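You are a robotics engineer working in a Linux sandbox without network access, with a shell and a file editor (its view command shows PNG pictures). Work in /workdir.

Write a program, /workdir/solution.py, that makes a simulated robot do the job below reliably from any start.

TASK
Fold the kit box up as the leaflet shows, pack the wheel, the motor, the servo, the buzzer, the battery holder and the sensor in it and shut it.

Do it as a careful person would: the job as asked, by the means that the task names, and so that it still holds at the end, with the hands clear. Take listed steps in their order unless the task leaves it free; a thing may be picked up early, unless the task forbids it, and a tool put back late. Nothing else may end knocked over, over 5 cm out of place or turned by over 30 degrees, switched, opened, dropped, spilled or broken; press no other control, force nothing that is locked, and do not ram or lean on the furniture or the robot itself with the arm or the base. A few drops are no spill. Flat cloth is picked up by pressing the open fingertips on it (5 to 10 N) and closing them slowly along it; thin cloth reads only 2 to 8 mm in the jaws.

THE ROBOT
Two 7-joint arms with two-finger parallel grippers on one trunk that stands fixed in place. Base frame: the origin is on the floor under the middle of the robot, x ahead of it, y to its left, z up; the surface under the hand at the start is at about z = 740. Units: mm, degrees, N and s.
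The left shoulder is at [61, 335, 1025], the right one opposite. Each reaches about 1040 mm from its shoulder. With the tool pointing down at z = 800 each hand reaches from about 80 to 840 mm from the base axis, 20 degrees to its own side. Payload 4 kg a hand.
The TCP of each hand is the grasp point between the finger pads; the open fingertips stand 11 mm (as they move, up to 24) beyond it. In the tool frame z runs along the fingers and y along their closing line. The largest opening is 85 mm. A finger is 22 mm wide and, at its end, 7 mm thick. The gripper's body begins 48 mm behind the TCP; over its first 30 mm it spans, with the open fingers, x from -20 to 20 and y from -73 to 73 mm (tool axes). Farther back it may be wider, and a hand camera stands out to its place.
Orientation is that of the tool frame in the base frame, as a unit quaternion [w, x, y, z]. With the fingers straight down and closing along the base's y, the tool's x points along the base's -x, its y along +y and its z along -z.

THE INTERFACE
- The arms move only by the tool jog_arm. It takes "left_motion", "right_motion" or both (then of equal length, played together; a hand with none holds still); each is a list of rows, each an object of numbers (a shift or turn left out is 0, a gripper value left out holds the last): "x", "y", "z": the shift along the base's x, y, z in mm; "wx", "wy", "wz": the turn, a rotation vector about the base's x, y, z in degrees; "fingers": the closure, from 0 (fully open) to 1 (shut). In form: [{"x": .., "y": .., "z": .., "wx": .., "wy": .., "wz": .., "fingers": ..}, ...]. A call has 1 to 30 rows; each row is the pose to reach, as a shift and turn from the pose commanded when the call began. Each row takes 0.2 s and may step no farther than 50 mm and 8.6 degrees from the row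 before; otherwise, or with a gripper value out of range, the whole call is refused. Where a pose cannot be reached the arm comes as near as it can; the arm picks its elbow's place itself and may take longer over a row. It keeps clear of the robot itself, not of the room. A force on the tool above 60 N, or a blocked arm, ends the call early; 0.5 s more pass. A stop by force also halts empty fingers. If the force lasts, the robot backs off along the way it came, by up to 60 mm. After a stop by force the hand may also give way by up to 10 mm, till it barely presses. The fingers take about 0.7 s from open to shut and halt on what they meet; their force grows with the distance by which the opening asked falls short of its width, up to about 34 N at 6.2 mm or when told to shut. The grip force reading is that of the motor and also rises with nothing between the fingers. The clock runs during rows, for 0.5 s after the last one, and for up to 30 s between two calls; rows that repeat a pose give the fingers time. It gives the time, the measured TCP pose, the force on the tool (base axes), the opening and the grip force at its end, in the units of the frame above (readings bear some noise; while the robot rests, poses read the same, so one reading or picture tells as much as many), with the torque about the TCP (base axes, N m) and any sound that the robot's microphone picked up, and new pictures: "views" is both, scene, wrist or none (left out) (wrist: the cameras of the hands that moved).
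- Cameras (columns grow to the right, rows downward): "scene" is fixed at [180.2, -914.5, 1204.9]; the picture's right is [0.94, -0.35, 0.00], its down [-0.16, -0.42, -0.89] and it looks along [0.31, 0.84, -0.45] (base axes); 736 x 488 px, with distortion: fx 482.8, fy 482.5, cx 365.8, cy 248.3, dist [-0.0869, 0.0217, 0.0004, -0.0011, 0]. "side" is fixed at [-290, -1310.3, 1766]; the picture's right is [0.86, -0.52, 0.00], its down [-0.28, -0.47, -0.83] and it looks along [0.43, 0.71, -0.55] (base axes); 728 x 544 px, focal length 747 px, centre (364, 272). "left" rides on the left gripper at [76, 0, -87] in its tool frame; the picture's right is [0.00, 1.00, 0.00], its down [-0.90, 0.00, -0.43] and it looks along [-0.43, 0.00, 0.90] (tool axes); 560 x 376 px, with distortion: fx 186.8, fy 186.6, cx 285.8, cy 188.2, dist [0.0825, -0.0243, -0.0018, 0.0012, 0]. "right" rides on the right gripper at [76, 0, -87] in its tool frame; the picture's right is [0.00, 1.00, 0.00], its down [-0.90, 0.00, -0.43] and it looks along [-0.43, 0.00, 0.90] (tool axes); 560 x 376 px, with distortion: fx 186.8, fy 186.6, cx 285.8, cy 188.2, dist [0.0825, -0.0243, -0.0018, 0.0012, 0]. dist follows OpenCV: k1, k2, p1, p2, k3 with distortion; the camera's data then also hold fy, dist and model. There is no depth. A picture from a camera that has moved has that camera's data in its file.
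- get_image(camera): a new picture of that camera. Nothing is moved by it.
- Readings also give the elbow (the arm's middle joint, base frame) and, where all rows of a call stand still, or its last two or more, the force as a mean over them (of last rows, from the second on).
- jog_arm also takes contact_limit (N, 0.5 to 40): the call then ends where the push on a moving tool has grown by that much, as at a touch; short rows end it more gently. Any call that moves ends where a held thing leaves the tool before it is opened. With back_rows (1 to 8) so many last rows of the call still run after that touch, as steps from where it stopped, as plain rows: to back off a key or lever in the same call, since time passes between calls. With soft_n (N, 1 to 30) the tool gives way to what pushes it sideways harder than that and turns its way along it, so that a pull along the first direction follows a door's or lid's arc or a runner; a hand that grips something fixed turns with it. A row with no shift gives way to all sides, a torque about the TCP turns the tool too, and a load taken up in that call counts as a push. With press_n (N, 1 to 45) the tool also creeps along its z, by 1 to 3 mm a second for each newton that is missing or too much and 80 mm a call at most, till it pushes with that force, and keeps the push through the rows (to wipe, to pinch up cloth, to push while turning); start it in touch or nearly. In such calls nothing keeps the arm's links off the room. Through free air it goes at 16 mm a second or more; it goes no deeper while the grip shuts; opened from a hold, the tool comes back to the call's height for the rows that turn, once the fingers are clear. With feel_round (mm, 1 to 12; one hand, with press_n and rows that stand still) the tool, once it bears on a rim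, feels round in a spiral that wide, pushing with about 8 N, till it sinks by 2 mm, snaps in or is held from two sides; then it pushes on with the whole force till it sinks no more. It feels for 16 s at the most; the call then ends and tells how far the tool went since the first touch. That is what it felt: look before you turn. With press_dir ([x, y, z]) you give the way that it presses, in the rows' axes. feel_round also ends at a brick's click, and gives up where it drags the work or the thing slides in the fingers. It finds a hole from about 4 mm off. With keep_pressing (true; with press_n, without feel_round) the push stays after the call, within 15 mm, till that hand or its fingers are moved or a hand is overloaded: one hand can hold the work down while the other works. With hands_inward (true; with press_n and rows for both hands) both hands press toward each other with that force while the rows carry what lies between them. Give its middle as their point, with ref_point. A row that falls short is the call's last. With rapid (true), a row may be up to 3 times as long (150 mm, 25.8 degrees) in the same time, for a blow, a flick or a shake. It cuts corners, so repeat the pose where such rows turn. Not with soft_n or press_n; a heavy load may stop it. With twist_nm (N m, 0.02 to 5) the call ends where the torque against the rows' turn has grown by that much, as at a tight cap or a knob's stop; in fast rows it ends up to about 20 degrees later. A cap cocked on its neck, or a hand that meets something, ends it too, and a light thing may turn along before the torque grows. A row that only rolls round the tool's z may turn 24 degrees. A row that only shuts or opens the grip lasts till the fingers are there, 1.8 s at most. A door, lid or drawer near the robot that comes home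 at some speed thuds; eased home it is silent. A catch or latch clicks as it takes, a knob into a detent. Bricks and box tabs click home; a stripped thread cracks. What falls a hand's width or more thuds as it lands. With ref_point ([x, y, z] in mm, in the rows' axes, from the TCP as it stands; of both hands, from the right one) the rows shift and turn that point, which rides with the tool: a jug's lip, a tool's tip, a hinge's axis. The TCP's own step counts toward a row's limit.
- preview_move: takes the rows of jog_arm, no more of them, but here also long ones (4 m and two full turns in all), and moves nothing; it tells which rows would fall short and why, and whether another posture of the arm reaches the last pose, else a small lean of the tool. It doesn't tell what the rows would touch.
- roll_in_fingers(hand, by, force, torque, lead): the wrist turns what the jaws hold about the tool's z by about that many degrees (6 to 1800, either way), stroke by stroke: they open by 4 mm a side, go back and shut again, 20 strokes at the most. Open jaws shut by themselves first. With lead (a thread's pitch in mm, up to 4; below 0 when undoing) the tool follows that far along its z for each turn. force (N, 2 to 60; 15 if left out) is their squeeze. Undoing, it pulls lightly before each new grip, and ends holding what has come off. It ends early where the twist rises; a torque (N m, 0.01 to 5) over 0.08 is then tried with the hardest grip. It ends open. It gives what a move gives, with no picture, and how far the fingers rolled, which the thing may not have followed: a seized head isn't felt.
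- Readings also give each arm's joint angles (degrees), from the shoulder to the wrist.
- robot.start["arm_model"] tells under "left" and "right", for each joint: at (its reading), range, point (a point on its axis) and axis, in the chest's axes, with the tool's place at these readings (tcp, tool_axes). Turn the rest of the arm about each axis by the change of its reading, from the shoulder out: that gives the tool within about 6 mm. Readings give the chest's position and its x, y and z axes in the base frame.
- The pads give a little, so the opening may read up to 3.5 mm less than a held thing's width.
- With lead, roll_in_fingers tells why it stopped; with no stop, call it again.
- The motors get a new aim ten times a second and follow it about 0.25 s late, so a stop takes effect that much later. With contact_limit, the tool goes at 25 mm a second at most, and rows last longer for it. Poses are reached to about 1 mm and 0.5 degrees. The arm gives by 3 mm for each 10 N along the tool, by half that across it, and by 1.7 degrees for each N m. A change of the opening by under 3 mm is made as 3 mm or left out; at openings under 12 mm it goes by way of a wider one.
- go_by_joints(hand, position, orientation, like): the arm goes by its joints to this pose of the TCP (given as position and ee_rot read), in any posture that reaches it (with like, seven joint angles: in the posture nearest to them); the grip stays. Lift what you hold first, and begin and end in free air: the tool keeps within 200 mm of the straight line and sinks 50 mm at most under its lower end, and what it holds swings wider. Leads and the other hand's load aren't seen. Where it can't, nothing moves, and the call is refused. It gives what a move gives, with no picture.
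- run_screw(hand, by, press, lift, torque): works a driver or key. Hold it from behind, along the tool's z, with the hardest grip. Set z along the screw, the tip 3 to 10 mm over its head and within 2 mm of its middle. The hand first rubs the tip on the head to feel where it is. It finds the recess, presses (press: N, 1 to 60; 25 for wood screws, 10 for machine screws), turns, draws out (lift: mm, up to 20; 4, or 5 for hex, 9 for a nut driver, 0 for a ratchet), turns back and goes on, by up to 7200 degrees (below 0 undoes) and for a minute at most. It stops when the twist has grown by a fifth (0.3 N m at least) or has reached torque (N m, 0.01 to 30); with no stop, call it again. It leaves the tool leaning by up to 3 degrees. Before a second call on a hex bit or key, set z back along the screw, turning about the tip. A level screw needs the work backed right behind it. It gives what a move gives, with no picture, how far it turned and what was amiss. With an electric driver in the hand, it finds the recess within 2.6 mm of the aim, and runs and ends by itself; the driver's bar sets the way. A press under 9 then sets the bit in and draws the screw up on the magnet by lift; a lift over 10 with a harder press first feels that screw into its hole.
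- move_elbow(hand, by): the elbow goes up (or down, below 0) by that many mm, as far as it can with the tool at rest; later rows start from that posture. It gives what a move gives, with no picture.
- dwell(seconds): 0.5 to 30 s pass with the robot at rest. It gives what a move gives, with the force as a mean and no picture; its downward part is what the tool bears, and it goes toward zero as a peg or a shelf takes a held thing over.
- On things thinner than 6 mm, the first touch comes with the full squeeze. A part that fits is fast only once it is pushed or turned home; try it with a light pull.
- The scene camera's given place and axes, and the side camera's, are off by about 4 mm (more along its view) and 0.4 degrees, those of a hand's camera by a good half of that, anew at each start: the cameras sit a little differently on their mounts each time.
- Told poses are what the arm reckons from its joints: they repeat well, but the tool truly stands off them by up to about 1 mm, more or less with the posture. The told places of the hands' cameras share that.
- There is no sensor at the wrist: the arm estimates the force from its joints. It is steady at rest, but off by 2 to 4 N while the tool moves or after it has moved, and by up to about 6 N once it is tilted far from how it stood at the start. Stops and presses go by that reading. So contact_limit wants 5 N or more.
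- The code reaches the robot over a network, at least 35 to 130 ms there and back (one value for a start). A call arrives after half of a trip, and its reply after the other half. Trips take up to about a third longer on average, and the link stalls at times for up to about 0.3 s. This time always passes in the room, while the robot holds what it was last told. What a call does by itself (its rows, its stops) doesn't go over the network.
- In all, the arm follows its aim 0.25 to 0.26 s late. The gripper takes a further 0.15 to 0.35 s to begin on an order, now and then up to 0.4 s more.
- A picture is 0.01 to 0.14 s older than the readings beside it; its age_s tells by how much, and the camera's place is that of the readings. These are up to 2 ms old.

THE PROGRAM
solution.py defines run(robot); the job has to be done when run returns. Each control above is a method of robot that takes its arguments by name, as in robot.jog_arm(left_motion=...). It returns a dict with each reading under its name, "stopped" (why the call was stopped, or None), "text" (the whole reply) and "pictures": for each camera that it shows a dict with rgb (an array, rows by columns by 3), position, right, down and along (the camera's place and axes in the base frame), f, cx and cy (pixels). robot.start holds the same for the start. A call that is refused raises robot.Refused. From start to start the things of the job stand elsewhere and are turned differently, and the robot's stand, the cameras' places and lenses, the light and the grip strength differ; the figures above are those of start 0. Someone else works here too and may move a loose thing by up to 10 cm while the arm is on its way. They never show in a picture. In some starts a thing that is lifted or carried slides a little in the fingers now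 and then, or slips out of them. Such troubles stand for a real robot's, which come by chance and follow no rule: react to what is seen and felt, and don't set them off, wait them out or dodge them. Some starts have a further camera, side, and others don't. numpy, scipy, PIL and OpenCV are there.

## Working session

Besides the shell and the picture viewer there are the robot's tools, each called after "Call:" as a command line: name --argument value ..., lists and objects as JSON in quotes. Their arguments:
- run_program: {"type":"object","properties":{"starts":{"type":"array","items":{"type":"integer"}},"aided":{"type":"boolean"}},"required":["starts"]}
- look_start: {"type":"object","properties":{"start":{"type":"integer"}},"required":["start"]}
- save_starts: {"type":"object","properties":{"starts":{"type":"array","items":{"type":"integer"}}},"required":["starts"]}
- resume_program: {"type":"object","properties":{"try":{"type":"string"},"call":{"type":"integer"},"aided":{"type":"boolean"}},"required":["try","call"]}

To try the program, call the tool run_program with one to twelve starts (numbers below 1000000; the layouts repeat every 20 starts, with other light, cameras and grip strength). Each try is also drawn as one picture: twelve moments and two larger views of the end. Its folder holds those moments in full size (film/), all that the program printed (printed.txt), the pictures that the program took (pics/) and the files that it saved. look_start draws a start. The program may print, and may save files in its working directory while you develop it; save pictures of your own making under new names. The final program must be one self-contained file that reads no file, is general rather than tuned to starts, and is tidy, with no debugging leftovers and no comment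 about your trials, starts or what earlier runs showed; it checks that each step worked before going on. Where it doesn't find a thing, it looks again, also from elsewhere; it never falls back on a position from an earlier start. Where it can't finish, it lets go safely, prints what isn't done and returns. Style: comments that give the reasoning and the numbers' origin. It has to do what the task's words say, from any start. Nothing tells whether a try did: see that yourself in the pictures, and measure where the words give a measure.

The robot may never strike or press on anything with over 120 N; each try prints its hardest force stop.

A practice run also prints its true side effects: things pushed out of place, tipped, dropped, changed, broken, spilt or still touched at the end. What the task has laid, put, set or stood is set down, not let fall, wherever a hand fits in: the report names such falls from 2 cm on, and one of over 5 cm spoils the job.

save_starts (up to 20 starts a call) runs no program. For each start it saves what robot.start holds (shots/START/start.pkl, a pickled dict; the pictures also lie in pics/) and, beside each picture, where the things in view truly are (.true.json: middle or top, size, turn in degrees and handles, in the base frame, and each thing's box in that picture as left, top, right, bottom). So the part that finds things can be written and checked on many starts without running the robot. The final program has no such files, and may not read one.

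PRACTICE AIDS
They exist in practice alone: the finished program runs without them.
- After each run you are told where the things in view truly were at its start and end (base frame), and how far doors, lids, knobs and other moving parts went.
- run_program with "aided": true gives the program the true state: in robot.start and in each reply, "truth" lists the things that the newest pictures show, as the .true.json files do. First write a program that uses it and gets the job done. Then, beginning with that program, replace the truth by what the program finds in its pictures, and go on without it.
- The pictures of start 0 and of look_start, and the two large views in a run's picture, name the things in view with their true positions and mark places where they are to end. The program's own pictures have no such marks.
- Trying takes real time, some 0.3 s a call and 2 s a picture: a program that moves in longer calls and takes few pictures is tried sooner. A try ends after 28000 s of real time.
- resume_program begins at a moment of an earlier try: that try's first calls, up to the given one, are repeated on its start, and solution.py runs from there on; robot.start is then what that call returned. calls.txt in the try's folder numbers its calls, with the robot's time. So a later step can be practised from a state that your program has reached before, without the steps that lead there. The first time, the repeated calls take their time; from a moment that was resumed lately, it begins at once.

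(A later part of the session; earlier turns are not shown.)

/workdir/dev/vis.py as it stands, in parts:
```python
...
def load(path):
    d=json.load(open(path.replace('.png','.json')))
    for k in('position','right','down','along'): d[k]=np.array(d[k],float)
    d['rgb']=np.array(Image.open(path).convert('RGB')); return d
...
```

Call:
run_program --starts '[0,1,2,6,13,16]' --aided true

```text
start 0: the program ran to its end; ended at 52 s after 43 calls; force stops 0; side effects: none; picture: runs/045_start0/film.png
truly, at the start (base frame, mm): kit box middle [449.0, -160.0, 741.0], turned 172.0 degrees; wheel middle [654.0, 232.0, 758.0], turned -114.0 degrees; kit box inside top [449.0, -162.0, 743.0], turned 172.0 degrees; motor middle [569.0, 266.0, 760.0], turned -22.0 degrees; servo middle [537.0, 194.0, 759.0], turned -27.0 degrees; buzzer middle [620.0, 155.0, 758.0], turned -29.0 degrees; battery holder middle [481.0, 305.0, 758.0], turned -26.0 degrees; sensor middle [449.0, 231.0, 758.0], turned -21.0 degrees; kit box right front ear middle [343.0, -28.0, 741.0], turned to -0.0 degrees (shut 90.0, open 0.0); kit box front wall middle [465.0, -43.0, 741.0], turned to -0.0 degrees (shut 90.0, open 0.0); kit box wall top middle [469.0, -14.0, 741.0], turned to -0.0 degrees (shut 90.0, open 0.0); goods board middle [545.0, 233.0, 744.0], turned -114.0 degrees; kit box right side middle [327.0, -144.0, 741.0], turned to 0.0 degrees (shut 90.0, open 0.0); kit box inner wall middle [473.0, 16.0, 741.0], turned to -0.0 degrees (shut 90.0, open 0.0); kit box left front ear middle [586.0, -60.0, 741.0], turned to -0.0 degrees (shut 90.0, open 0.0); kit box right back ear middle [311.0, -261.0, 741.0], turned to 0.0 degrees (shut 90.0, open 0.0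)
truly, at the end (base frame, mm): kit box middle [449.0, -160.0, 741.0], turned 172.0 degrees; wheel middle [654.0, 232.0, 758.0], turned -114.0 degrees; kit box inside top [449.0, -162.0, 743.0], turned 172.0 degrees; motor middle [569.0, 266.0, 760.0], turned -22.0 degrees; servo middle [537.0, 194.0, 759.0], turned -27.0 degrees; buzzer middle [620.0, 155.0, 758.0], turned -29.0 degrees; battery holder middle [481.0, 305.0, 758.0], turned -26.0 degrees; sensor middle [449.0, 231.0, 758.0], turned -21.0 degrees; goods board middle [545.0, 233.0, 744.0], turned -114.0 degrees; kit box lid flap middle [404.0, -497.0, 741.0], turned to 0.0 degrees (shut 90.0, open 0.0); kit box lid middle [418.0, -390.0, 741.0], turned to 0.0 degrees (shut 90.0, open 0.0); kit box right lid wing middle [306.0, -378.0, 741.0], turned to 0.0 degrees (shut 90.0, open 0.0); kit box left lid wing middle [529.0, -408.0, 741.0], turned to 0.0 degrees (shut 90.0, open 0.0); kit box inner wall middle [473.0, 16.0, 741.0], turned to -0.0 degrees (shut 90.0, open 0.0); kit box back wall middle [433.0, -278.0, 741.0], turned to -0.0 degrees (shut 90.0, open 0.0); kit box wall top middle [469.0, -14.0, 741.0], turned to -0.0 degrees (shut 90.0, open 0.0)
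truly, parts that move: kit box right front ear turns from 90 (shut) to 0 (open) degrees: -0 at the start, -0 to -0 on the way, -0 at the end; kit box front wall turns from 90 (shut) to 0 (open) degrees: -0 at the start, -0 to -0 on the way, -0 at the end; kit box wall top turns from 90 (shut) to 0 (open) degrees: -0 at the start, -0 to -0 on the way, -0 at the end; kit box right side turns from 90 (shut) to 0 (open) degrees: 0 at the start, 0 to 0 on the way, 0 at the end; kit box inner wall turns from 90 (shut) to 0 (open) degrees: -0 at the start, -0 to -0 on the way, -0 at the end; kit box left front ear turns from 90 (shut) to 0 (open) degrees: -0 at the start, -0 to -0 on the way, -0 at the end; kit box right back ear turns from 90 (shut) to 0 (open) degrees: 0 at the start, 0 to 0 on the way, 0 at the end; kit box back wall turns from 90 (shut) to 0 (open) degrees: -0 at the start, -0 to -0 on the way, -0 at the end

start 1: the program ran to its end; ended at 50 s after 43 calls; force stops 0; side effects: none; picture: runs/045_start1/film.png
truly, at the start (base frame, mm): kit box middle [423.0, -122.0, 741.0], turned 162.0 degrees; wheel middle [346.0, 313.0, 758.0], turned 53.0 degrees; kit box inside top [422.0, -124.0, 743.0], turned 162.0 degrees; motor middle [420.0, 260.0, 760.0], turned 145.0 degrees; servo middle [468.0, 323.0, 759.0], turned 140.0 degrees; buzzer middle [396.0, 381.0, 758.0], turned 138.0 degrees; battery holder middle [498.0, 202.0, 758.0], turned 141.0 degrees; sensor middle [545.0, 266.0, 758.0], turned 146.0 degrees; kit box right front ear middle [341.0, 27.0, 741.0], turned to -0.0 degrees (shut 90.0, open 0.0); kit box right side middle [305.0, -85.0, 741.0], turned to 0.0 degrees (shut 90.0, open 0.0); kit box front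 wall middle [459.0, -9.0, 741.0], turned to -0.0 degrees (shut 90.0, open 0.0); kit box wall top middle [468.0, 19.0, 741.0], turned to -0.0 degrees (shut 90.0, open 0.0); kit box inner wall middle [476.0, 47.0, 741.0], turned to -0.0 degrees (shut 90.0, open 0.0); kit box right back ear middle [270.0, -197.0, 741.0], turned to 0.0 degrees (shut 90.0, open 0.0); kit box back wall middle [387.0, -235.0, 741.0], turned to -0.0 degrees (shut 90.0, open 0.0); kit box left front ear middle [576.0, -47.0, 741.0], turned to -0.0 degrees (shut 90.0, open 0.0)
truly, at the end (base frame, mm): kit box middle [423.0, -122.0, 741.0], turned 162.0 degrees; wheel middle [346.0, 313.0, 758.0], turned 53.0 degrees; kit box inside top [422.0, -124.0, 743.0], turned 162.0 degrees; motor middle [420.0, 260.0, 760.0], turned 145.0 degrees; servo middle [468.0, 323.0, 759.0], turned 140.0 degrees; buzzer middle [396.0, 381.0, 758.0], turned 138.0 degrees; battery holder middle [498.0, 202.0, 758.0], turned 141.0 degrees; sensor middle [545.0, 266.0, 758.0], turned 146.0 degrees; goods board middle [451.0, 287.0, 744.0], turned 53.0 degrees; kit box lid flap middle [320.0, -446.0, 741.0], turned to 0.0 degrees (shut 90.0, open 0.0); kit box lid middle [353.0, -342.0, 741.0], turned to 0.0 degrees (shut 90.0, open 0.0); kit box right lid wing middle [244.0, -312.0, 741.0], turned to 0.0 degrees (shut 90.0, open 0.0); kit box left lid wing middle [459.0, -380.0, 741.0], turned to 0.0 degrees (shut 90.0, open 0.0); kit box back wall middle [387.0, -235.0, 741.0], turned to -0.0 degrees (shut 90.0, open 0.0); kit box inner wall middle [476.0, 47.0, 741.0], turned to -0.0 degrees (shut 90.0, open 0.0); kit box right back ear middle [270.0, -197.0, 741.0], turned to 0.0 degrees (shut 90.0, open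 0.0)
truly, parts that move: kit box right front ear turns from 90 (shut) to 0 (open) degrees: -0 at the start, -0 to -0 on the way, -0 at the end; kit box right side turns from 90 (shut) to 0 (open) degrees: 0 at the start, 0 to 0 on the way, 0 at the end; kit box front wall turns from 90 (shut) to 0 (open) degrees: -0 at the start, -0 to -0 on the way, -0 at the end; kit box wall top turns from 90 (shut) to 0 (open) degrees: -0 at the start, -0 to -0 on the way, -0 at the end; kit box inner wall turns from 90 (shut) to 0 (open) degrees: -0 at the start, -0 to -0 on the way, -0 at the end; kit box right back ear turns from 90 (shut) to 0 (open) degrees: 0 at the start, 0 to 0 on the way, 0 at the end; kit box back wall turns from 90 (shut) to 0 (open) degrees: -0 at the start, -0 to -0 on the way, -0 at the end; kit box left front ear turns from 90 (shut) to 0 (open) degrees: -0 at the start, -0 to -0 on the way, -0 at the end

start 2: the program ran to its end; ended at 48 s after 43 calls; force stops 0; side effects: none; picture: runs/045_start2/film.png
truly, at the start (base frame, mm): kit box middle [467.0, -45.0, 741.0], turned 165.0 degrees; wheel middle [394.0, 265.0, 758.0], turned 97.0 degrees; kit box inside top [467.0, -47.0, 743.0], turned 165.0 degrees; motor middle [484.0, 279.0, 760.0], turned -171.0 degrees; servo middle [475.0, 357.0, 759.0], turned -176.0 degrees; buzzer middle [383.0, 349.0, 758.0], turned -178.0 degrees; battery holder middle [580.0, 291.0, 758.0], turned -175.0 degrees; sensor middle [570.0, 370.0, 758.0], turned -170.0 degrees; kit box right side middle [349.0, -12.0, 741.0], turned to 0.0 degrees (shut 90.0, open 0.0); kit box right front ear middle [380.0, 101.0, 741.0], turned to -0.0 degrees (shut 90.0, open 0.0); kit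 box right back ear middle [318.0, -126.0, 741.0], turned to 0.0 degrees (shut 90.0, open 0.0); kit box front wall middle [499.0, 69.0, 741.0], turned to -0.0 degrees (shut 90.0, open 0.0); kit box back wall middle [436.0, -159.0, 741.0], turned to -0.0 degrees (shut 90.0, open 0.0); kit box wall top middle [507.0, 98.0, 741.0], turned to -0.0 degrees (shut 90.0, open 0.0); kit box inner wall middle [515.0, 126.0, 741.0], turned to -0.0 degrees (shut 90.0, open 0.0); kit box left side middle [586.0, -78.0, 741.0], turned to 0.0 degrees (shut 90.0, open 0.0)
truly, at the end (base frame, mm): kit box middle [467.0, -45.0, 741.0], turned 165.0 degrees; wheel middle [394.0, 265.0, 758.0], turned 97.0 degrees; kit box inside top [467.0, -47.0, 743.0], turned 165.0 degrees; motor middle [484.0, 279.0, 760.0], turned -171.0 degrees; servo middle [475.0, 357.0, 759.0], turned -176.0 degrees; buzzer middle [383.0, 349.0, 758.0], turned -178.0 degrees; battery holder middle [580.0, 291.0, 758.0], turned -175.0 degrees; sensor middle [570.0, 370.0, 758.0], turned -170.0 degrees; goods board middle [488.0, 320.0, 744.0], turned 97.0 degrees; kit box lid flap middle [377.0, -373.0, 741.0], turned to 0.0 degrees (shut 90.0, open 0.0); kit box lid middle [406.0, -268.0, 741.0], turned to 0.0 degrees (shut 90.0, open 0.0); kit box left lid wing middle [514.0, -301.0, 741.0], turned to 0.0 degrees (shut 90.0, open 0.0); kit box right lid wing middle [296.0, -242.0, 741.0], turned to 0.0 degrees (shut 90.0, open 0.0); kit box inner wall middle [515.0, 126.0, 741.0], turned to -0.0 degrees (shut 90.0, open 0.0); kit box wall top middle [507.0, 98.0, 741.0], turned to -0.0 degrees (shut 90.0, open 0.0); kit box right front ear middle [380.0, 101.0, 741.0], turned to -0.0 degrees (shut 90.0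, open 0.0)
truly, parts that move: kit box right side turns from 90 (shut) to 0 (open) degrees: 0 at the start, 0 to 0 on the way, 0 at the end; kit box right front ear turns from 90 (shut) to 0 (open) degrees: -0 at the start, -0 to -0 on the way, -0 at the end; kit box right back ear turns from 90 (shut) to 0 (open) degrees: 0 at the start, 0 to 0 on the way, 0 at the end; kit box front wall turns from 90 (shut) to 0 (open) degrees: -0 at the start, -0 to -0 on the way, -0 at the end; kit box back wall turns from 90 (shut) to 0 (open) degrees: -0 at the start, -0 to -0 on the way, -0 at the end; kit box wall top turns from 90 (shut) to 0 (open) degrees: -0 at the start, -0 to -0 on the way, -0 at the end; kit box inner wall turns from 90 (shut) to 0 (open) degrees: -0 at the start, -0 to -0 on the way, -0 at the end; kit box left side turns from 90 (shut) to 0 (open) degrees: 0 at the start, 0 to 0 on the way, 0 at the end

start 6: the program ran to its end; ended at 46 s after 43 calls; force stops 0; side effects: none; picture: runs/045_start6/film.png
truly, at the start (base frame, mm): kit box middle [454.0, -112.0, 741.0], turned -158.0 degrees; wheel middle [541.0, 137.0, 758.0], turned 157.0 degrees; kit box inside top [454.0, -113.0, 743.0], turned -158.0 degrees; motor middle [575.0, 222.0, 760.0], turned -111.0 degrees; servo middle [503.0, 254.0, 759.0], turned -116.0 degrees; buzzer middle [464.0, 171.0, 758.0], turned -118.0 degrees; battery holder middle [614.0, 311.0, 758.0], turned -115.0 degrees; sensor middle [540.0, 342.0, 758.0], turned -110.0 degrees; kit box front wall middle [410.0, -2.0, 741.0], turned to -0.0 degrees (shut 90.0, open 0.0); kit box wall top middle [398.0, 26.0, 741.0], turned to -0.0 degrees (shut 90.0, open 0.0); kit box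 inner wall middle [387.0, 53.0, 741.0], turned to -0.0 degrees (shut 90.0, open 0.0); kit box right front ear middle [296.0, -48.0, 741.0], turned to -0.0 degrees (shut 90.0, open 0.0); kit box right side middle [339.0, -157.0, 741.0], turned to 0.0 degrees (shut 90.0, open 0.0); kit box left front ear middle [524.0, 43.0, 741.0], turned to -0.0 degrees (shut 90.0, open 0.0); kit box left side middle [568.0, -66.0, 741.0], turned to 0.0 degrees (shut 90.0, open 0.0); goods board middle [542.0, 246.0, 744.0], turned 157.0 degrees
truly, at the end (base frame, mm): kit box middle [454.0, -112.0, 741.0], turned -158.0 degrees; wheel middle [541.0, 137.0, 758.0], turned 157.0 degrees; kit box inside top [454.0, -113.0, 743.0], turned -158.0 degrees; motor middle [575.0, 222.0, 760.0], turned -111.0 degrees; servo middle [503.0, 254.0, 759.0], turned -116.0 degrees; buzzer middle [464.0, 171.0, 758.0], turned -118.0 degrees; battery holder middle [614.0, 311.0, 758.0], turned -115.0 degrees; sensor middle [540.0, 342.0, 758.0], turned -110.0 degrees; goods board middle [542.0, 246.0, 744.0], turned 157.0 degrees; kit box lid flap middle [580.0, -427.0, 741.0], turned to 0.0 degrees (shut 90.0, open 0.0); kit box lid middle [540.0, -326.0, 741.0], turned to 0.0 degrees (shut 90.0, open 0.0); kit box left lid wing middle [646.0, -288.0, 741.0], turned to 0.0 degrees (shut 90.0, open 0.0); kit box right lid wing middle [436.0, -371.0, 741.0], turned to 0.0 degrees (shut 90.0, open 0.0); kit box left front ear middle [524.0, 43.0, 741.0], turned to -0.0 degrees (shut 90.0, open 0.0); kit box inner wall middle [387.0, 53.0, 741.0], turned to -0.0 degrees (shut 90.0, open 0.0); kit box back wall middle [498.0, -221.0, 741.0], turned to -0.0 degrees (shut 90.0, open 0.0)
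truly, parts that move: kit box front wall turns from 90 (shut) to 0 (open) degrees: -0 at the start, -0 to -0 on the way, -0 at the end; kit box wall top turns from 90 (shut) to 0 (open) degrees: -0 at the start, -0 to -0 on the way, -0 at the end; kit box inner wall turns from 90 (shut) to 0 (open) degrees: -0 at the start, -0 to -0 on the way, -0 at the end; kit box right front ear turns from 90 (shut) to 0 (open) degrees: -0 at the start, -0 to -0 on the way, -0 at the end; kit box right side turns from 90 (shut) to 0 (open) degrees: 0 at the start, 0 to 0 on the way, 0 at the end; kit box left front ear turns from 90 (shut) to 0 (open) degrees: -0 at the start, -0 to -0 on the way, -0 at the end; kit box left side turns from 90 (shut) to 0 (open) degrees: 0 at the start, 0 to 0 on the way, 0 at the end; kit box back wall turns from 90 (shut) to 0 (open) degrees: -0 at the start, -0 to -0 on the way, -0 at the end

start 13: the program ran to its end; ended at 51 s after 43 calls; force stops 0; side effects: none; picture: runs/045_start13/film.png
truly, at the start (base frame, mm): kit box middle [454.0, -43.0, 741.0], turned 161.0 degrees; wheel middle [488.0, 440.0, 758.0], turned -23.0 degrees; kit box inside top [454.0, -44.0, 743.0], turned 161.0 degrees; motor middle [454.0, 355.0, 760.0], turned 69.0 degrees; servo middle [527.0, 324.0, 759.0], turned 64.0 degrees; buzzer middle [566.0, 408.0, 758.0], turned 62.0 degrees; battery holder middle [417.0, 267.0, 758.0], turned 65.0 degrees; sensor middle [490.0, 235.0, 758.0], turned 70.0 degrees; kit box right front ear middle [377.0, 109.0, 741.0], turned to -0.0 degrees (shut 90.0, open 0.0); kit box right side middle [338.0, -2.0, 741.0], turned to 0.0 degrees (shut 90.0, open 0.0); kit box front wall middle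 [493.0, 69.0, 741.0], turned to -0.0 degrees (shut 90.0, open 0.0); kit box wall top middle [503.0, 97.0, 741.0], turned to -0.0 degrees (shut 90.0, open 0.0); kit box inner wall middle [513.0, 125.0, 741.0], turned to -0.0 degrees (shut 90.0, open 0.0); kit box right back ear middle [299.0, -113.0, 741.0], turned to 0.0 degrees (shut 90.0, open 0.0); kit box back wall middle [415.0, -154.0, 741.0], turned to -0.0 degrees (shut 90.0, open 0.0); kit box left front ear middle [609.0, 27.0, 741.0], turned to -0.0 degrees (shut 90.0, open 0.0)
truly, at the end (base frame, mm): kit box middle [454.0, -43.0, 741.0], turned 161.0 degrees; wheel middle [488.0, 440.0, 758.0], turned -23.0 degrees; kit box inside top [454.0, -44.0, 743.0], turned 161.0 degrees; motor middle [454.0, 355.0, 760.0], turned 69.0 degrees; servo middle [527.0, 324.0, 759.0], turned 64.0 degrees; buzzer middle [566.0, 408.0, 758.0], turned 62.0 degrees; battery holder middle [417.0, 267.0, 758.0], turned 65.0 degrees; sensor middle [490.0, 235.0, 758.0], turned 70.0 degrees; goods board middle [488.0, 332.0, 744.0], turned -23.0 degrees; kit box lid flap middle [341.0, -363.0, 741.0], turned to 0.0 degrees (shut 90.0, open 0.0); kit box lid middle [377.0, -261.0, 741.0], turned to -0.0 degrees (shut 90.0, open 0.0); kit box left lid wing middle [482.0, -302.0, 741.0], turned to 0.0 degrees (shut 90.0, open 0.0); kit box right lid wing middle [270.0, -227.0, 741.0], turned to 0.0 degrees (shut 90.0, open 0.0); kit box inner wall middle [513.0, 125.0, 741.0], turned to -0.0 degrees (shut 90.0, open 0.0); kit box wall top middle [503.0, 97.0, 741.0], turned to -0.0 degrees (shut 90.0, open 0.0); kit box back wall middle [415.0, -154.0, 741.0], turned to -0.0 degrees (shut 90.0, open 0.0)
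truly, parts that move: kit box right front ear turns from 90 (shut) to 0 (open) degrees: -0 at the start, -0 to -0 on the way, -0 at the end; kit box right side turns from 90 (shut) to 0 (open) degrees: 0 at the start, 0 to 0 on the way, 0 at the end; kit box front wall turns from 90 (shut) to 0 (open) degrees: -0 at the start, -0 to -0 on the way, -0 at the end; kit box wall top turns from 90 (shut) to 0 (open) degrees: -0 at the start, -0 to -0 on the way, -0 at the end; kit box inner wall turns from 90 (shut) to 0 (open) degrees: -0 at the start, -0 to -0 on the way, -0 at the end; kit box right back ear turns from 90 (shut) to 0 (open) degrees: 0 at the start, 0 to 0 on the way, 0 at the end; kit box back wall turns from 90 (shut) to 0 (open) degrees: -0 at the start, -0 to -0 on the way, -0 at the end; kit box left front ear turns from 90 (shut) to 0 (open) degrees: -0 at the start, -0 to -0 on the way, -0 at the end

start 16: the program ran to its end; ended at 49 s after 43 calls; force stops 0; side effects: none; picture: runs/045_start16/film.png
truly, at the start (base frame, mm): kit box middle [382.0, -95.0, 741.0], turned 168.0 degrees; wheel middle [469.0, 286.0, 758.0], turned -84.0 degrees; kit box inside top [382.0, -97.0, 743.0], turned 168.0 degrees; motor middle [378.0, 275.0, 760.0], turned 8.0 degrees; servo middle [386.0, 196.0, 759.0], turned 3.0 degrees; buzzer middle [478.0, 203.0, 758.0], turned 1.0 degrees; battery holder middle [282.0, 265.0, 758.0], turned 4.0 degrees; sensor middle [291.0, 185.0, 758.0], turned 9.0 degrees; kit box front wall middle [407.0, 21.0, 741.0], turned to -0.0 degrees (shut 90.0, open 0.0); kit box wall top middle [413.0, 50.0, 741.0], turned to -0.0 degrees (shut 90.0, open 0.0); kit box inner wall middle [419.0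, 79.0, 741.0], turned to -0.0 degrees (shut 90.0, open 0.0); kit box right front ear middle [286.0, 46.0, 741.0], turned to -0.0 degrees (shut 90.0, open 0.0); kit box right side middle [262.0, -69.0, 741.0], turned to 0.0 degrees (shut 90.0, open 0.0); kit box left front ear middle [527.0, -6.0, 741.0], turned to -0.0 degrees (shut 90.0, open 0.0); kit box left side middle [502.0, -121.0, 741.0], turned to 0.0 degrees (shut 90.0, open 0.0); kit box back wall middle [357.0, -211.0, 741.0], turned to -0.0 degrees (shut 90.0, open 0.0)
truly, at the end (base frame, mm): kit box middle [382.0, -95.0, 741.0], turned 168.0 degrees; wheel middle [469.0, 286.0, 758.0], turned -84.0 degrees; kit box inside top [382.0, -97.0, 743.0], turned 168.0 degrees; motor middle [378.0, 275.0, 760.0], turned 8.0 degrees; servo middle [386.0, 196.0, 759.0], turned 3.0 degrees; buzzer middle [478.0, 203.0, 758.0], turned 1.0 degrees; battery holder middle [282.0, 265.0, 758.0], turned 4.0 degrees; sensor middle [291.0, 185.0, 758.0], turned 9.0 degrees; goods board middle [374.0, 234.0, 744.0], turned -84.0 degrees; kit box lid flap middle [311.0, -427.0, 741.0], turned to 0.0 degrees (shut 90.0, open 0.0); kit box lid middle [334.0, -321.0, 741.0], turned to 0.0 degrees (shut 90.0, open 0.0); kit box inner wall middle [419.0, 79.0, 741.0], turned to -0.0 degrees (shut 90.0, open 0.0); kit box wall top middle [413.0, 50.0, 741.0], turned to -0.0 degrees (shut 90.0, open 0.0); kit box left lid wing middle [443.0, -348.0, 741.0], turned to 0.0 degrees (shut 90.0, open 0.0); kit box right lid wing middle [223.0, -301.0, 741.0], turned to 0.0 degrees (shut 90.0, open 0.0); kit box right front ear middle [286.0, 46.0, 741.0], turned to -0.0 degrees (shut 90.0, open 0.0)
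truly, parts that move: kit box front wall turns from 90 (shut) to 0 (open) degrees: -0 at the start, -0 to -0 on the way, -0 at the end; kit box wall top turns from 90 (shut) to 0 (open) degrees: -0 at the start, -0 to -0 on the way, -0 at the end; kit box inner wall turns from 90 (shut) to 0 (open) degrees: -0 at the start, -0 to -0 on the way, -0 at the end; kit box right front ear turns from 90 (shut) to 0 (open) degrees: -0 at the start, -0 to -0 on the way, -0 at the end; kit box right side turns from 90 (shut) to 0 (open) degrees: 0 at the start, 0 to 0 on the way, 0 at the end; kit box left front ear turns from 90 (shut) to 0 (open) degrees: -0 at the start, -0 to -0 on the way, -0 at the end; kit box left side turns from 90 (shut) to 0 (open) degrees: 0 at the start, 0 to 0 on the way, 0 at the end; kit box back wall turns from 90 (shut) to 0 (open) degrees: -0 at the start, -0 to -0 on the way, -0 at the end
```

```bash
cd /workdir; for d in runs/04[5-9]* runs/050*; do echo $d; cut -c1-60 $d/log.txt; done; ls runs/045*/pics | head -8; python3 -c "
import json,glob
T={}
for f in glob.glob('runs/04[5-9]*/T.json'): T.update(json.load(open(f)))
for k,v in T.items(): print(k,v.get('size'))"
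```

```text
runs/045_start0
  NOTE left hand out of reach, approached as far as the arm 
  NOTE left hand out of reach, approached as far as the arm 
1798339331.8170078 1798339364.3597174 ['kit box', 'wheel', '
runs/045_start1
  NOTE left hand out of reach, approached as far as the arm 
  NOTE left hand out of reach, approached as far as the arm 
1798339347.6781423 1798339379.2538724 ['kit box', 'wheel', '
runs/045_start13
  NOTE left hand out of reach, approached as far as the arm 
  NOTE left hand out of reach, approached as far as the arm 
1798339331.848528 1798339363.3128922 ['kit box', 'wheel', 'k
runs/045_start16
  NOTE left hand out of reach, approached as far as the arm 
  NOTE left hand out of reach, approached as far as the arm 
1798339332.0233092 1798339363.3268297 ['kit box', 'wheel', '
runs/045_start2
  NOTE left hand out of reach, approached as far as the arm 
  NOTE left hand out of reach, approached as far as the arm 
1798339332.0268395 1798339362.5904064 ['kit box', 'wheel', '
runs/045_start6
  NOTE left hand out of reach, approached as far as the arm 
  NOTE left hand out of reach, approached as far as the arm 
  NOTE left hand out of reach, approached as far as the arm 
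1798339348.1735399 1798339377.6530287 ['kit box', 'wheel', '
runs/050*
runs/045_start0/pics:
000_left.json
000_left.png
000_right.json
000_right.png
000_scene.json
000_scene.png
000_side.json
kit box [193.0, 183.0, 3.0]
wheel [50.0, 50.0, 18.0]
kit box inside [166.0, 146.0]
motor [61.0, 22.0, 23.0]
servo [54.0, 42.0, 20.0]
buzzer [44.0, 30.0, 18.0]
battery holder [62.0, 34.0, 18.0]
sensor [48.0, 22.0, 18.0]
kit box right front ear None
kit box right side None
kit box front wall None
kit box wall top None
kit box inner wall None
kit box right back ear None
kit box back wall None
kit box left front ear None
kit box lid None
kit box left back ear None
kit box left side None
kit box right lid wing None
kit box left lid wing None
kit box lid flap None
goods board [170.0, 290.0, 9.0]cut: 'runs/050*/log.txt': No such file or directory
```

```bash
cd /workdir; ls; ls dev; cat mk lg; wc -l dev/*.py; cat dev/lib0.py
```

```text
__pycache__
dev
lg
mk
pics
runs
shots
solution.py
start0
v
e1.py
e10.py
e11.py
e12.py
e13.py
e14.py
e15.py
e16.py
e17.py
e18.py
e19.py
e2.py
e20.py
e21.py
e22.py
e23.py
e24.py
e25.py
e3.py
e4.py
e5.py
e6.py
e7.py
e8.py
e9.py
lib0.py
lib1.py
lib2.py
lib3.py
lib4.py
vis.py
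#!/bin/bash
cd /workdir; cat "$@" > solution.py; python3 -m py_compile solution.py
#!/bin/bash
cd /workdir; date; d=$(ls -d runs/*|tail -1); echo $d; cat $d/log.txt | cut -c1-${1:-300}
   24 dev/e1.py
   26 dev/e10.py
   38 dev/e11.py
   18 dev/e12.py
    8 dev/e13.py
   14 dev/e14.py
    3 dev/e15.py
   15 dev/e16.py
   10 dev/e17.py
   16 dev/e18.py
   14 dev/e19.py
   23 dev/e2.py
    8 dev/e20.py
    4 dev/e21.py
   11 dev/e22.py
    8 dev/e23.py
    5 dev/e24.py
   18 dev/e25.py
   17 dev/e3.py
   40 dev/e4.py
   59 dev/e5.py
   30 dev/e6.py
   16 dev/e7.py
   21 dev/e8.py
    3 dev/e9.py
  129 dev/lib0.py
   70 dev/lib1.py
   98 dev/lib2.py
  100 dev/lib3.py
  196 dev/lib4.py
   21 dev/vis.py
 1063 total
import numpy as np, cv2, json, pickle, sys
from scipy.spatial.transform import Rotation as Rot

def quat2R(q): return Rot.from_quat([q[1],q[2],q[3],q[0]]).as_matrix()
def R2quat(R):
    q=Rot.from_matrix(R).as_quat(); return [float(q[3]),float(q[0]),float(q[1]),float(q[2])]
def rx(a): return Rot.from_euler('x',a,degrees=True).as_matrix()
def ry(a): return Rot.from_euler('y',a,degrees=True).as_matrix()
def rz(a): return Rot.from_euler('z',a,degrees=True).as_matrix()
DOWN=np.diag([-1.,1,-1])
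V=lambda *a: np.array(a,float)
def cam(az): return rz(az-180)@DOWN
def skew(a): return np.array([[0,-a[2],a[1]],[a[2],0,-a[0]],[-a[1],a[0],0]])

class Arm:
    def __init__(s,start,h):
        m=start['arm_model'][h]; C=np.array(start['chest axes']).T; o=np.array(start['chest position'])
        s.q0=np.array(m['at']); s.rng=np.array(m['range'])
        s.pt=np.array(m['point'])@C.T+o; s.ax=np.array(m['axis'])@C.T; s.ax/=np.linalg.norm(s.ax,axis=1)[:,None]
        s.K=[skew(a) for a in s.ax]; s.K2=[k@k for k in s.K]
        s.tcp=C@np.array(m['tcp'])+o; s.R0=Rot.from_matrix(C@np.array(m['tool_axes']).T).as_matrix(); s.h=h
    def fk(s,q):
        R=np.eye(3); t=np.zeros(3); P=[]; A=[]
        d=np.radians(q-s.q0)
        for i in range(7):
            P.append(R@s.pt[i]+t); A.append(R@s.ax[i])
            Ri=np.eye(3)+np.sin(d[i])*s.K[i]+(1-np.cos(d[i]))*s.K2[i]
            t=R@(s.pt[i]-Ri@s.pt[i])+t; R=R@Ri
        return R@s.tcp+t,R@s.R0,np.array(P),np.array(A)
    def ik(s,p,R,q,pull=0.3):
        q=np.array(q,float)
        for it in range(80):
            p1,R1,P,A=s.fk(q)
            e=np.r_[(p-p1)/300,Rot.from_matrix(R@R1.T).as_rotvec()]
            J=np.vstack([np.cross(A,p1-P).T/300,A.T])
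            Ji=J.T@np.linalg.inv(J@J.T+1e-4*np.eye(6))
            g=np.zeros(7); g[2]=-np.radians(q[2])*pull*(it<60)
            dq=Ji@e+(np.eye(7)-Ji@J)@g
            q+=np.degrees(dq*min(1,.3/(abs(dq).max()+1e-9)))
            q[[0,2,4,6]]=(q[[0,2,4,6]]+180)%360-180
            if abs(dq).max()<1e-4: break
        return q,np.linalg.norm(e)

START0={'arm_model': {'left': {'at': [14.7, 20.8, 32.73, 92.73, -11.8, 69.94, -159.67], 'range': [[-175.0, 175.0], [-126.0, 126.0], [-175.0, 175.0], [2.0, 145.0], [-175.0, 175.0], [-117.0, 117.0], [-175.0, 175.0]], 'point': [[60.0, 330.0, -128.4], [61.4, 335.2, 0.0], [135.3, 322.4, 196.7], [209.3, 297.4, 392.1], [394.6, 359.7, 319.4], [487.9, 394.2, 283.0], [487.9, 394.0, 115.6]], 'axis': [[0.0, 0.0, -1.0], [0.2537, 0.9673, 0.0], [0.3435, -0.0901, 0.9348], [-0.2754, 0.942, 0.192], [0.8805, 0.3273, -0.343], [-0.3485, 0.9373, -0.0001], [0.0, 0.0, -1.0]], 'slides': [False, False, False, False, False, False, False], 'tcp': [488.0, 394.0, -26.5], 'tool_axes': [[-1.0, -0.0011, 0.0], [-0.0011, 1.0, 0.0], [0.0, 0.0, -1.0]]}, 'right': {'at': [36.2, 17.58, -8.58, 89.14, 2.84, 73.31, 134.85], 'range': [[-175.0, 175.0], [-126.0, 126.0], [-175.0, 175.0], [2.0, 145.0], [-175.0, 175.0], [-117.0, 117.0], [-175.0, 175.0]], 'point': [[60.0, -330.0, -128.4], [63.2, -334.3, 0.0], [118.2, -302.0, 200.6], [165.0, -259.9, 401.4], [301.5, -113.6, 342.4], [373.0, -41.5, 312.3], [373.5, -41.3, 144.8]], 'axis': [[0.0, 0.0, 1.0], [-0.5906, 0.807, 0.0], [-0.2438, -0.1784, -0.9533], [-0.6988, 0.7139, 0.0451], [-0.6761, -0.6797, 0.2844], [-0.7095, 0.7047, -0.0025], [-0.0039, -0.0004, 1.0]], 'slides': [False, False, False, False, False, False, False], 'tcp': [374.1, -41.3, 2.8], 'tool_axes': [[-1.0, -0.0008, -0.0039], [-0.0008, 1.0, 0.0004], [0.0039, 0.0004, -1.0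]]}}, 'chest axes': [[1.0, 0.0, 0.0], [0.0, 1.0, 0.0], [0.0, 0.0, 1.0]], 'chest position': [0.1, 0.1, 1024.6]}
LOG=None
def log(*a):
    global LOG
    if LOG is None: LOG=open('log.txt','w',buffering=1)
    print(*a,file=LOG)

class Bot:
    def __init__(s,robot):
        s.r=robot; s.last=robot.start
        s.cmd={h:s.pose(h) for h in('left','right')}
        s.arm={h:Arm(START0 if 'arm_model' not in robot.start else robot.start,h) for h in('left','right')}
    def pose(s,h): return np.array(s.last[h+'_position'],float),quat2R(s.last[h+'_ee_rot'])
    def jump(s,h,p,R):
        q,e=s.arm[h].ik(p,R,[30,40,0,90,0,50,0])
        try:
            s.last=s.r.go_by_joints(hand=h,position=[float(x) for x in p],orientation=R2quat(R),like=[float(x) for x in q])
            s.cmd[h]=(p,R); log('jump',h,q.round(),s.last[h+'_joint angles'],s.last['stopped'])
        except s.r.Refused as x: log('jump refused',h,q.round(),x); raise
    def go(s,left=None,right=None,step=40,astep=7,**kw):
        """left/right: list of waypoints (p,R[,fingers])"""
        W={h:w for h,w in(('left',left),('right',right)) if w}
        n=len(next(iter(W.values())))
        cur={h:s.cmd[h] for h in W}; rows={h:[] for h in W}
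        for i in range(n):
            k=1
            for h in W:
                p,R=W[h][i][:2]
                k=max(k,int(np.ceil(np.linalg.norm(p-cur[h][0])/step)),int(np.ceil(np.degrees(Rot.from_matrix(R@cur[h][1].T).magnitude())/astep)))
            for h in W:
                p,R=W[h][i][:2]; f=W[h][i][2] if len(W[h][i])>2 else None
                rv=Rot.from_matrix(R@cur[h][1].T).as_rotvec()
                for j in range(1,k+1):
                    rows[h].append((cur[h][0]+(p-cur[h][0])*j/k,Rot.from_rotvec(rv*j/k).as_matrix()@cur[h][1],f))
                cur[h]=(np.array(p,float),R)
        N=len(rows[next(iter(W))])
        a=-30
        while a+30<N:
            a+=30; arg={}
            for h in W:
                p0,R0=s.cmd[h]; L=[]
                for p,R,f in rows[h][a:a+30]:
                    d=p-p0; w=np.degrees(Rot.from_matrix(R@R0.T).as_rotvec())
                    r=dict(x=float(d[0]),y=float(d[1]),z=float(d[2]),wx=float(w[0]),wy=float(w[1]),wz=float(w[2]))
                    if f is not None: r['fingers']=float(f)
                    L.append(r)
                arg[h+'_motion']=L
            k2=dict(kw)
            if a+30<N: k2.pop('views',None)
            q0={h:s.last[h+'_joint angles'] for h in W}
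            s.last=s.r.jog_arm(**arg,**k2)
            if 'press_n' not in kw and not s.last['stopped']:
                with open('calls.pkl','ab') as fh:
                    for h in W: pickle.dump((h,q0[h],s.cmd[h],rows[h][a:a+30],s.last[h+'_joint angles'],s.last[h+'_elbow']),fh)
            for h in W: s.cmd[h]=rows[h][a:a+30][-1][:2]
            known=('left_','right_','chest','truth','text','pictures','stopped','left joints allow','right joints allow')
            for k,v in s.last.items():
                if k!='t' and not k.startswith(known): log('  NOTE',k,':',v)
            short=[h for h in W if any(k.startswith(h+' hand out') for k in s.last)]
            for h in short: s.cmd[h]=s.pose(h)
            if s.last['stopped']:
                log('  STOP',s.last['stopped'][:90])
                for h in W: s.cmd[h]=s.pose(h)
                if 'held thing left' in s.last['stopped'] and not getattr(s,'carry',0):
                    a+=int(s.last['stopped'].split('row ')[1].split()[0].strip(':'))-1-30; continue
                break
        return s.last

SH={'left side':'LS','right side':'RS','left front ear':'LF','right front ear':'RF','left back ear':'LB','right back ear':'RB','front wall':'FW','wall top':'WT','inner wall':'IW','back wall':'BW','lid':'LID','left lid wing':'LW','right lid wing':'RW','lid flap':'FL'}
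def things(r):
    t=r.get('truth') or []
    if isinstance(t,dict): t=t.get('things',t)
    return {x['name']:x for x in t}
def ang(r):
    T=things(r); s=' '.join(f"{SH[k]}={T['kit box '+k]['now']:.0f}" for k in SH if 'kit box '+k in T and abs(T['kit box '+k]['now'])>=.5)
    if 'kit box' in T: s+=f" box{T['kit box']['centre']} {T['kit box']['yaw']}"+(f" tilt{T['kit box']['tilt']}" if T['kit box']['tilt'] else '')
    return s
def tip(p,R,d=24.2): return p-R@V(0,0,d)
def st(b,tag='',hands=('left','right')):
    r=b.last; o=f"{tag} t={r['t']}"
    for h in hands:
        p,R=b.pose(h); o+=f" {h[0].upper()} e{np.round(p-b.cmd[h][0],1).tolist()} F{r[h+'_ft_force']}"+(f" g{r[h+'_finger_gap']}" if r[h+'_finger_gap'] else '')
    log(o.replace(', ',','),ang(r).replace('.0','').replace(', ',','))
def frame(r):
    T=things(r); c=V(*T['kit box']['centre']); c[2]=740; B=rz(T['kit box']['yaw']-180)
    return c,B
```

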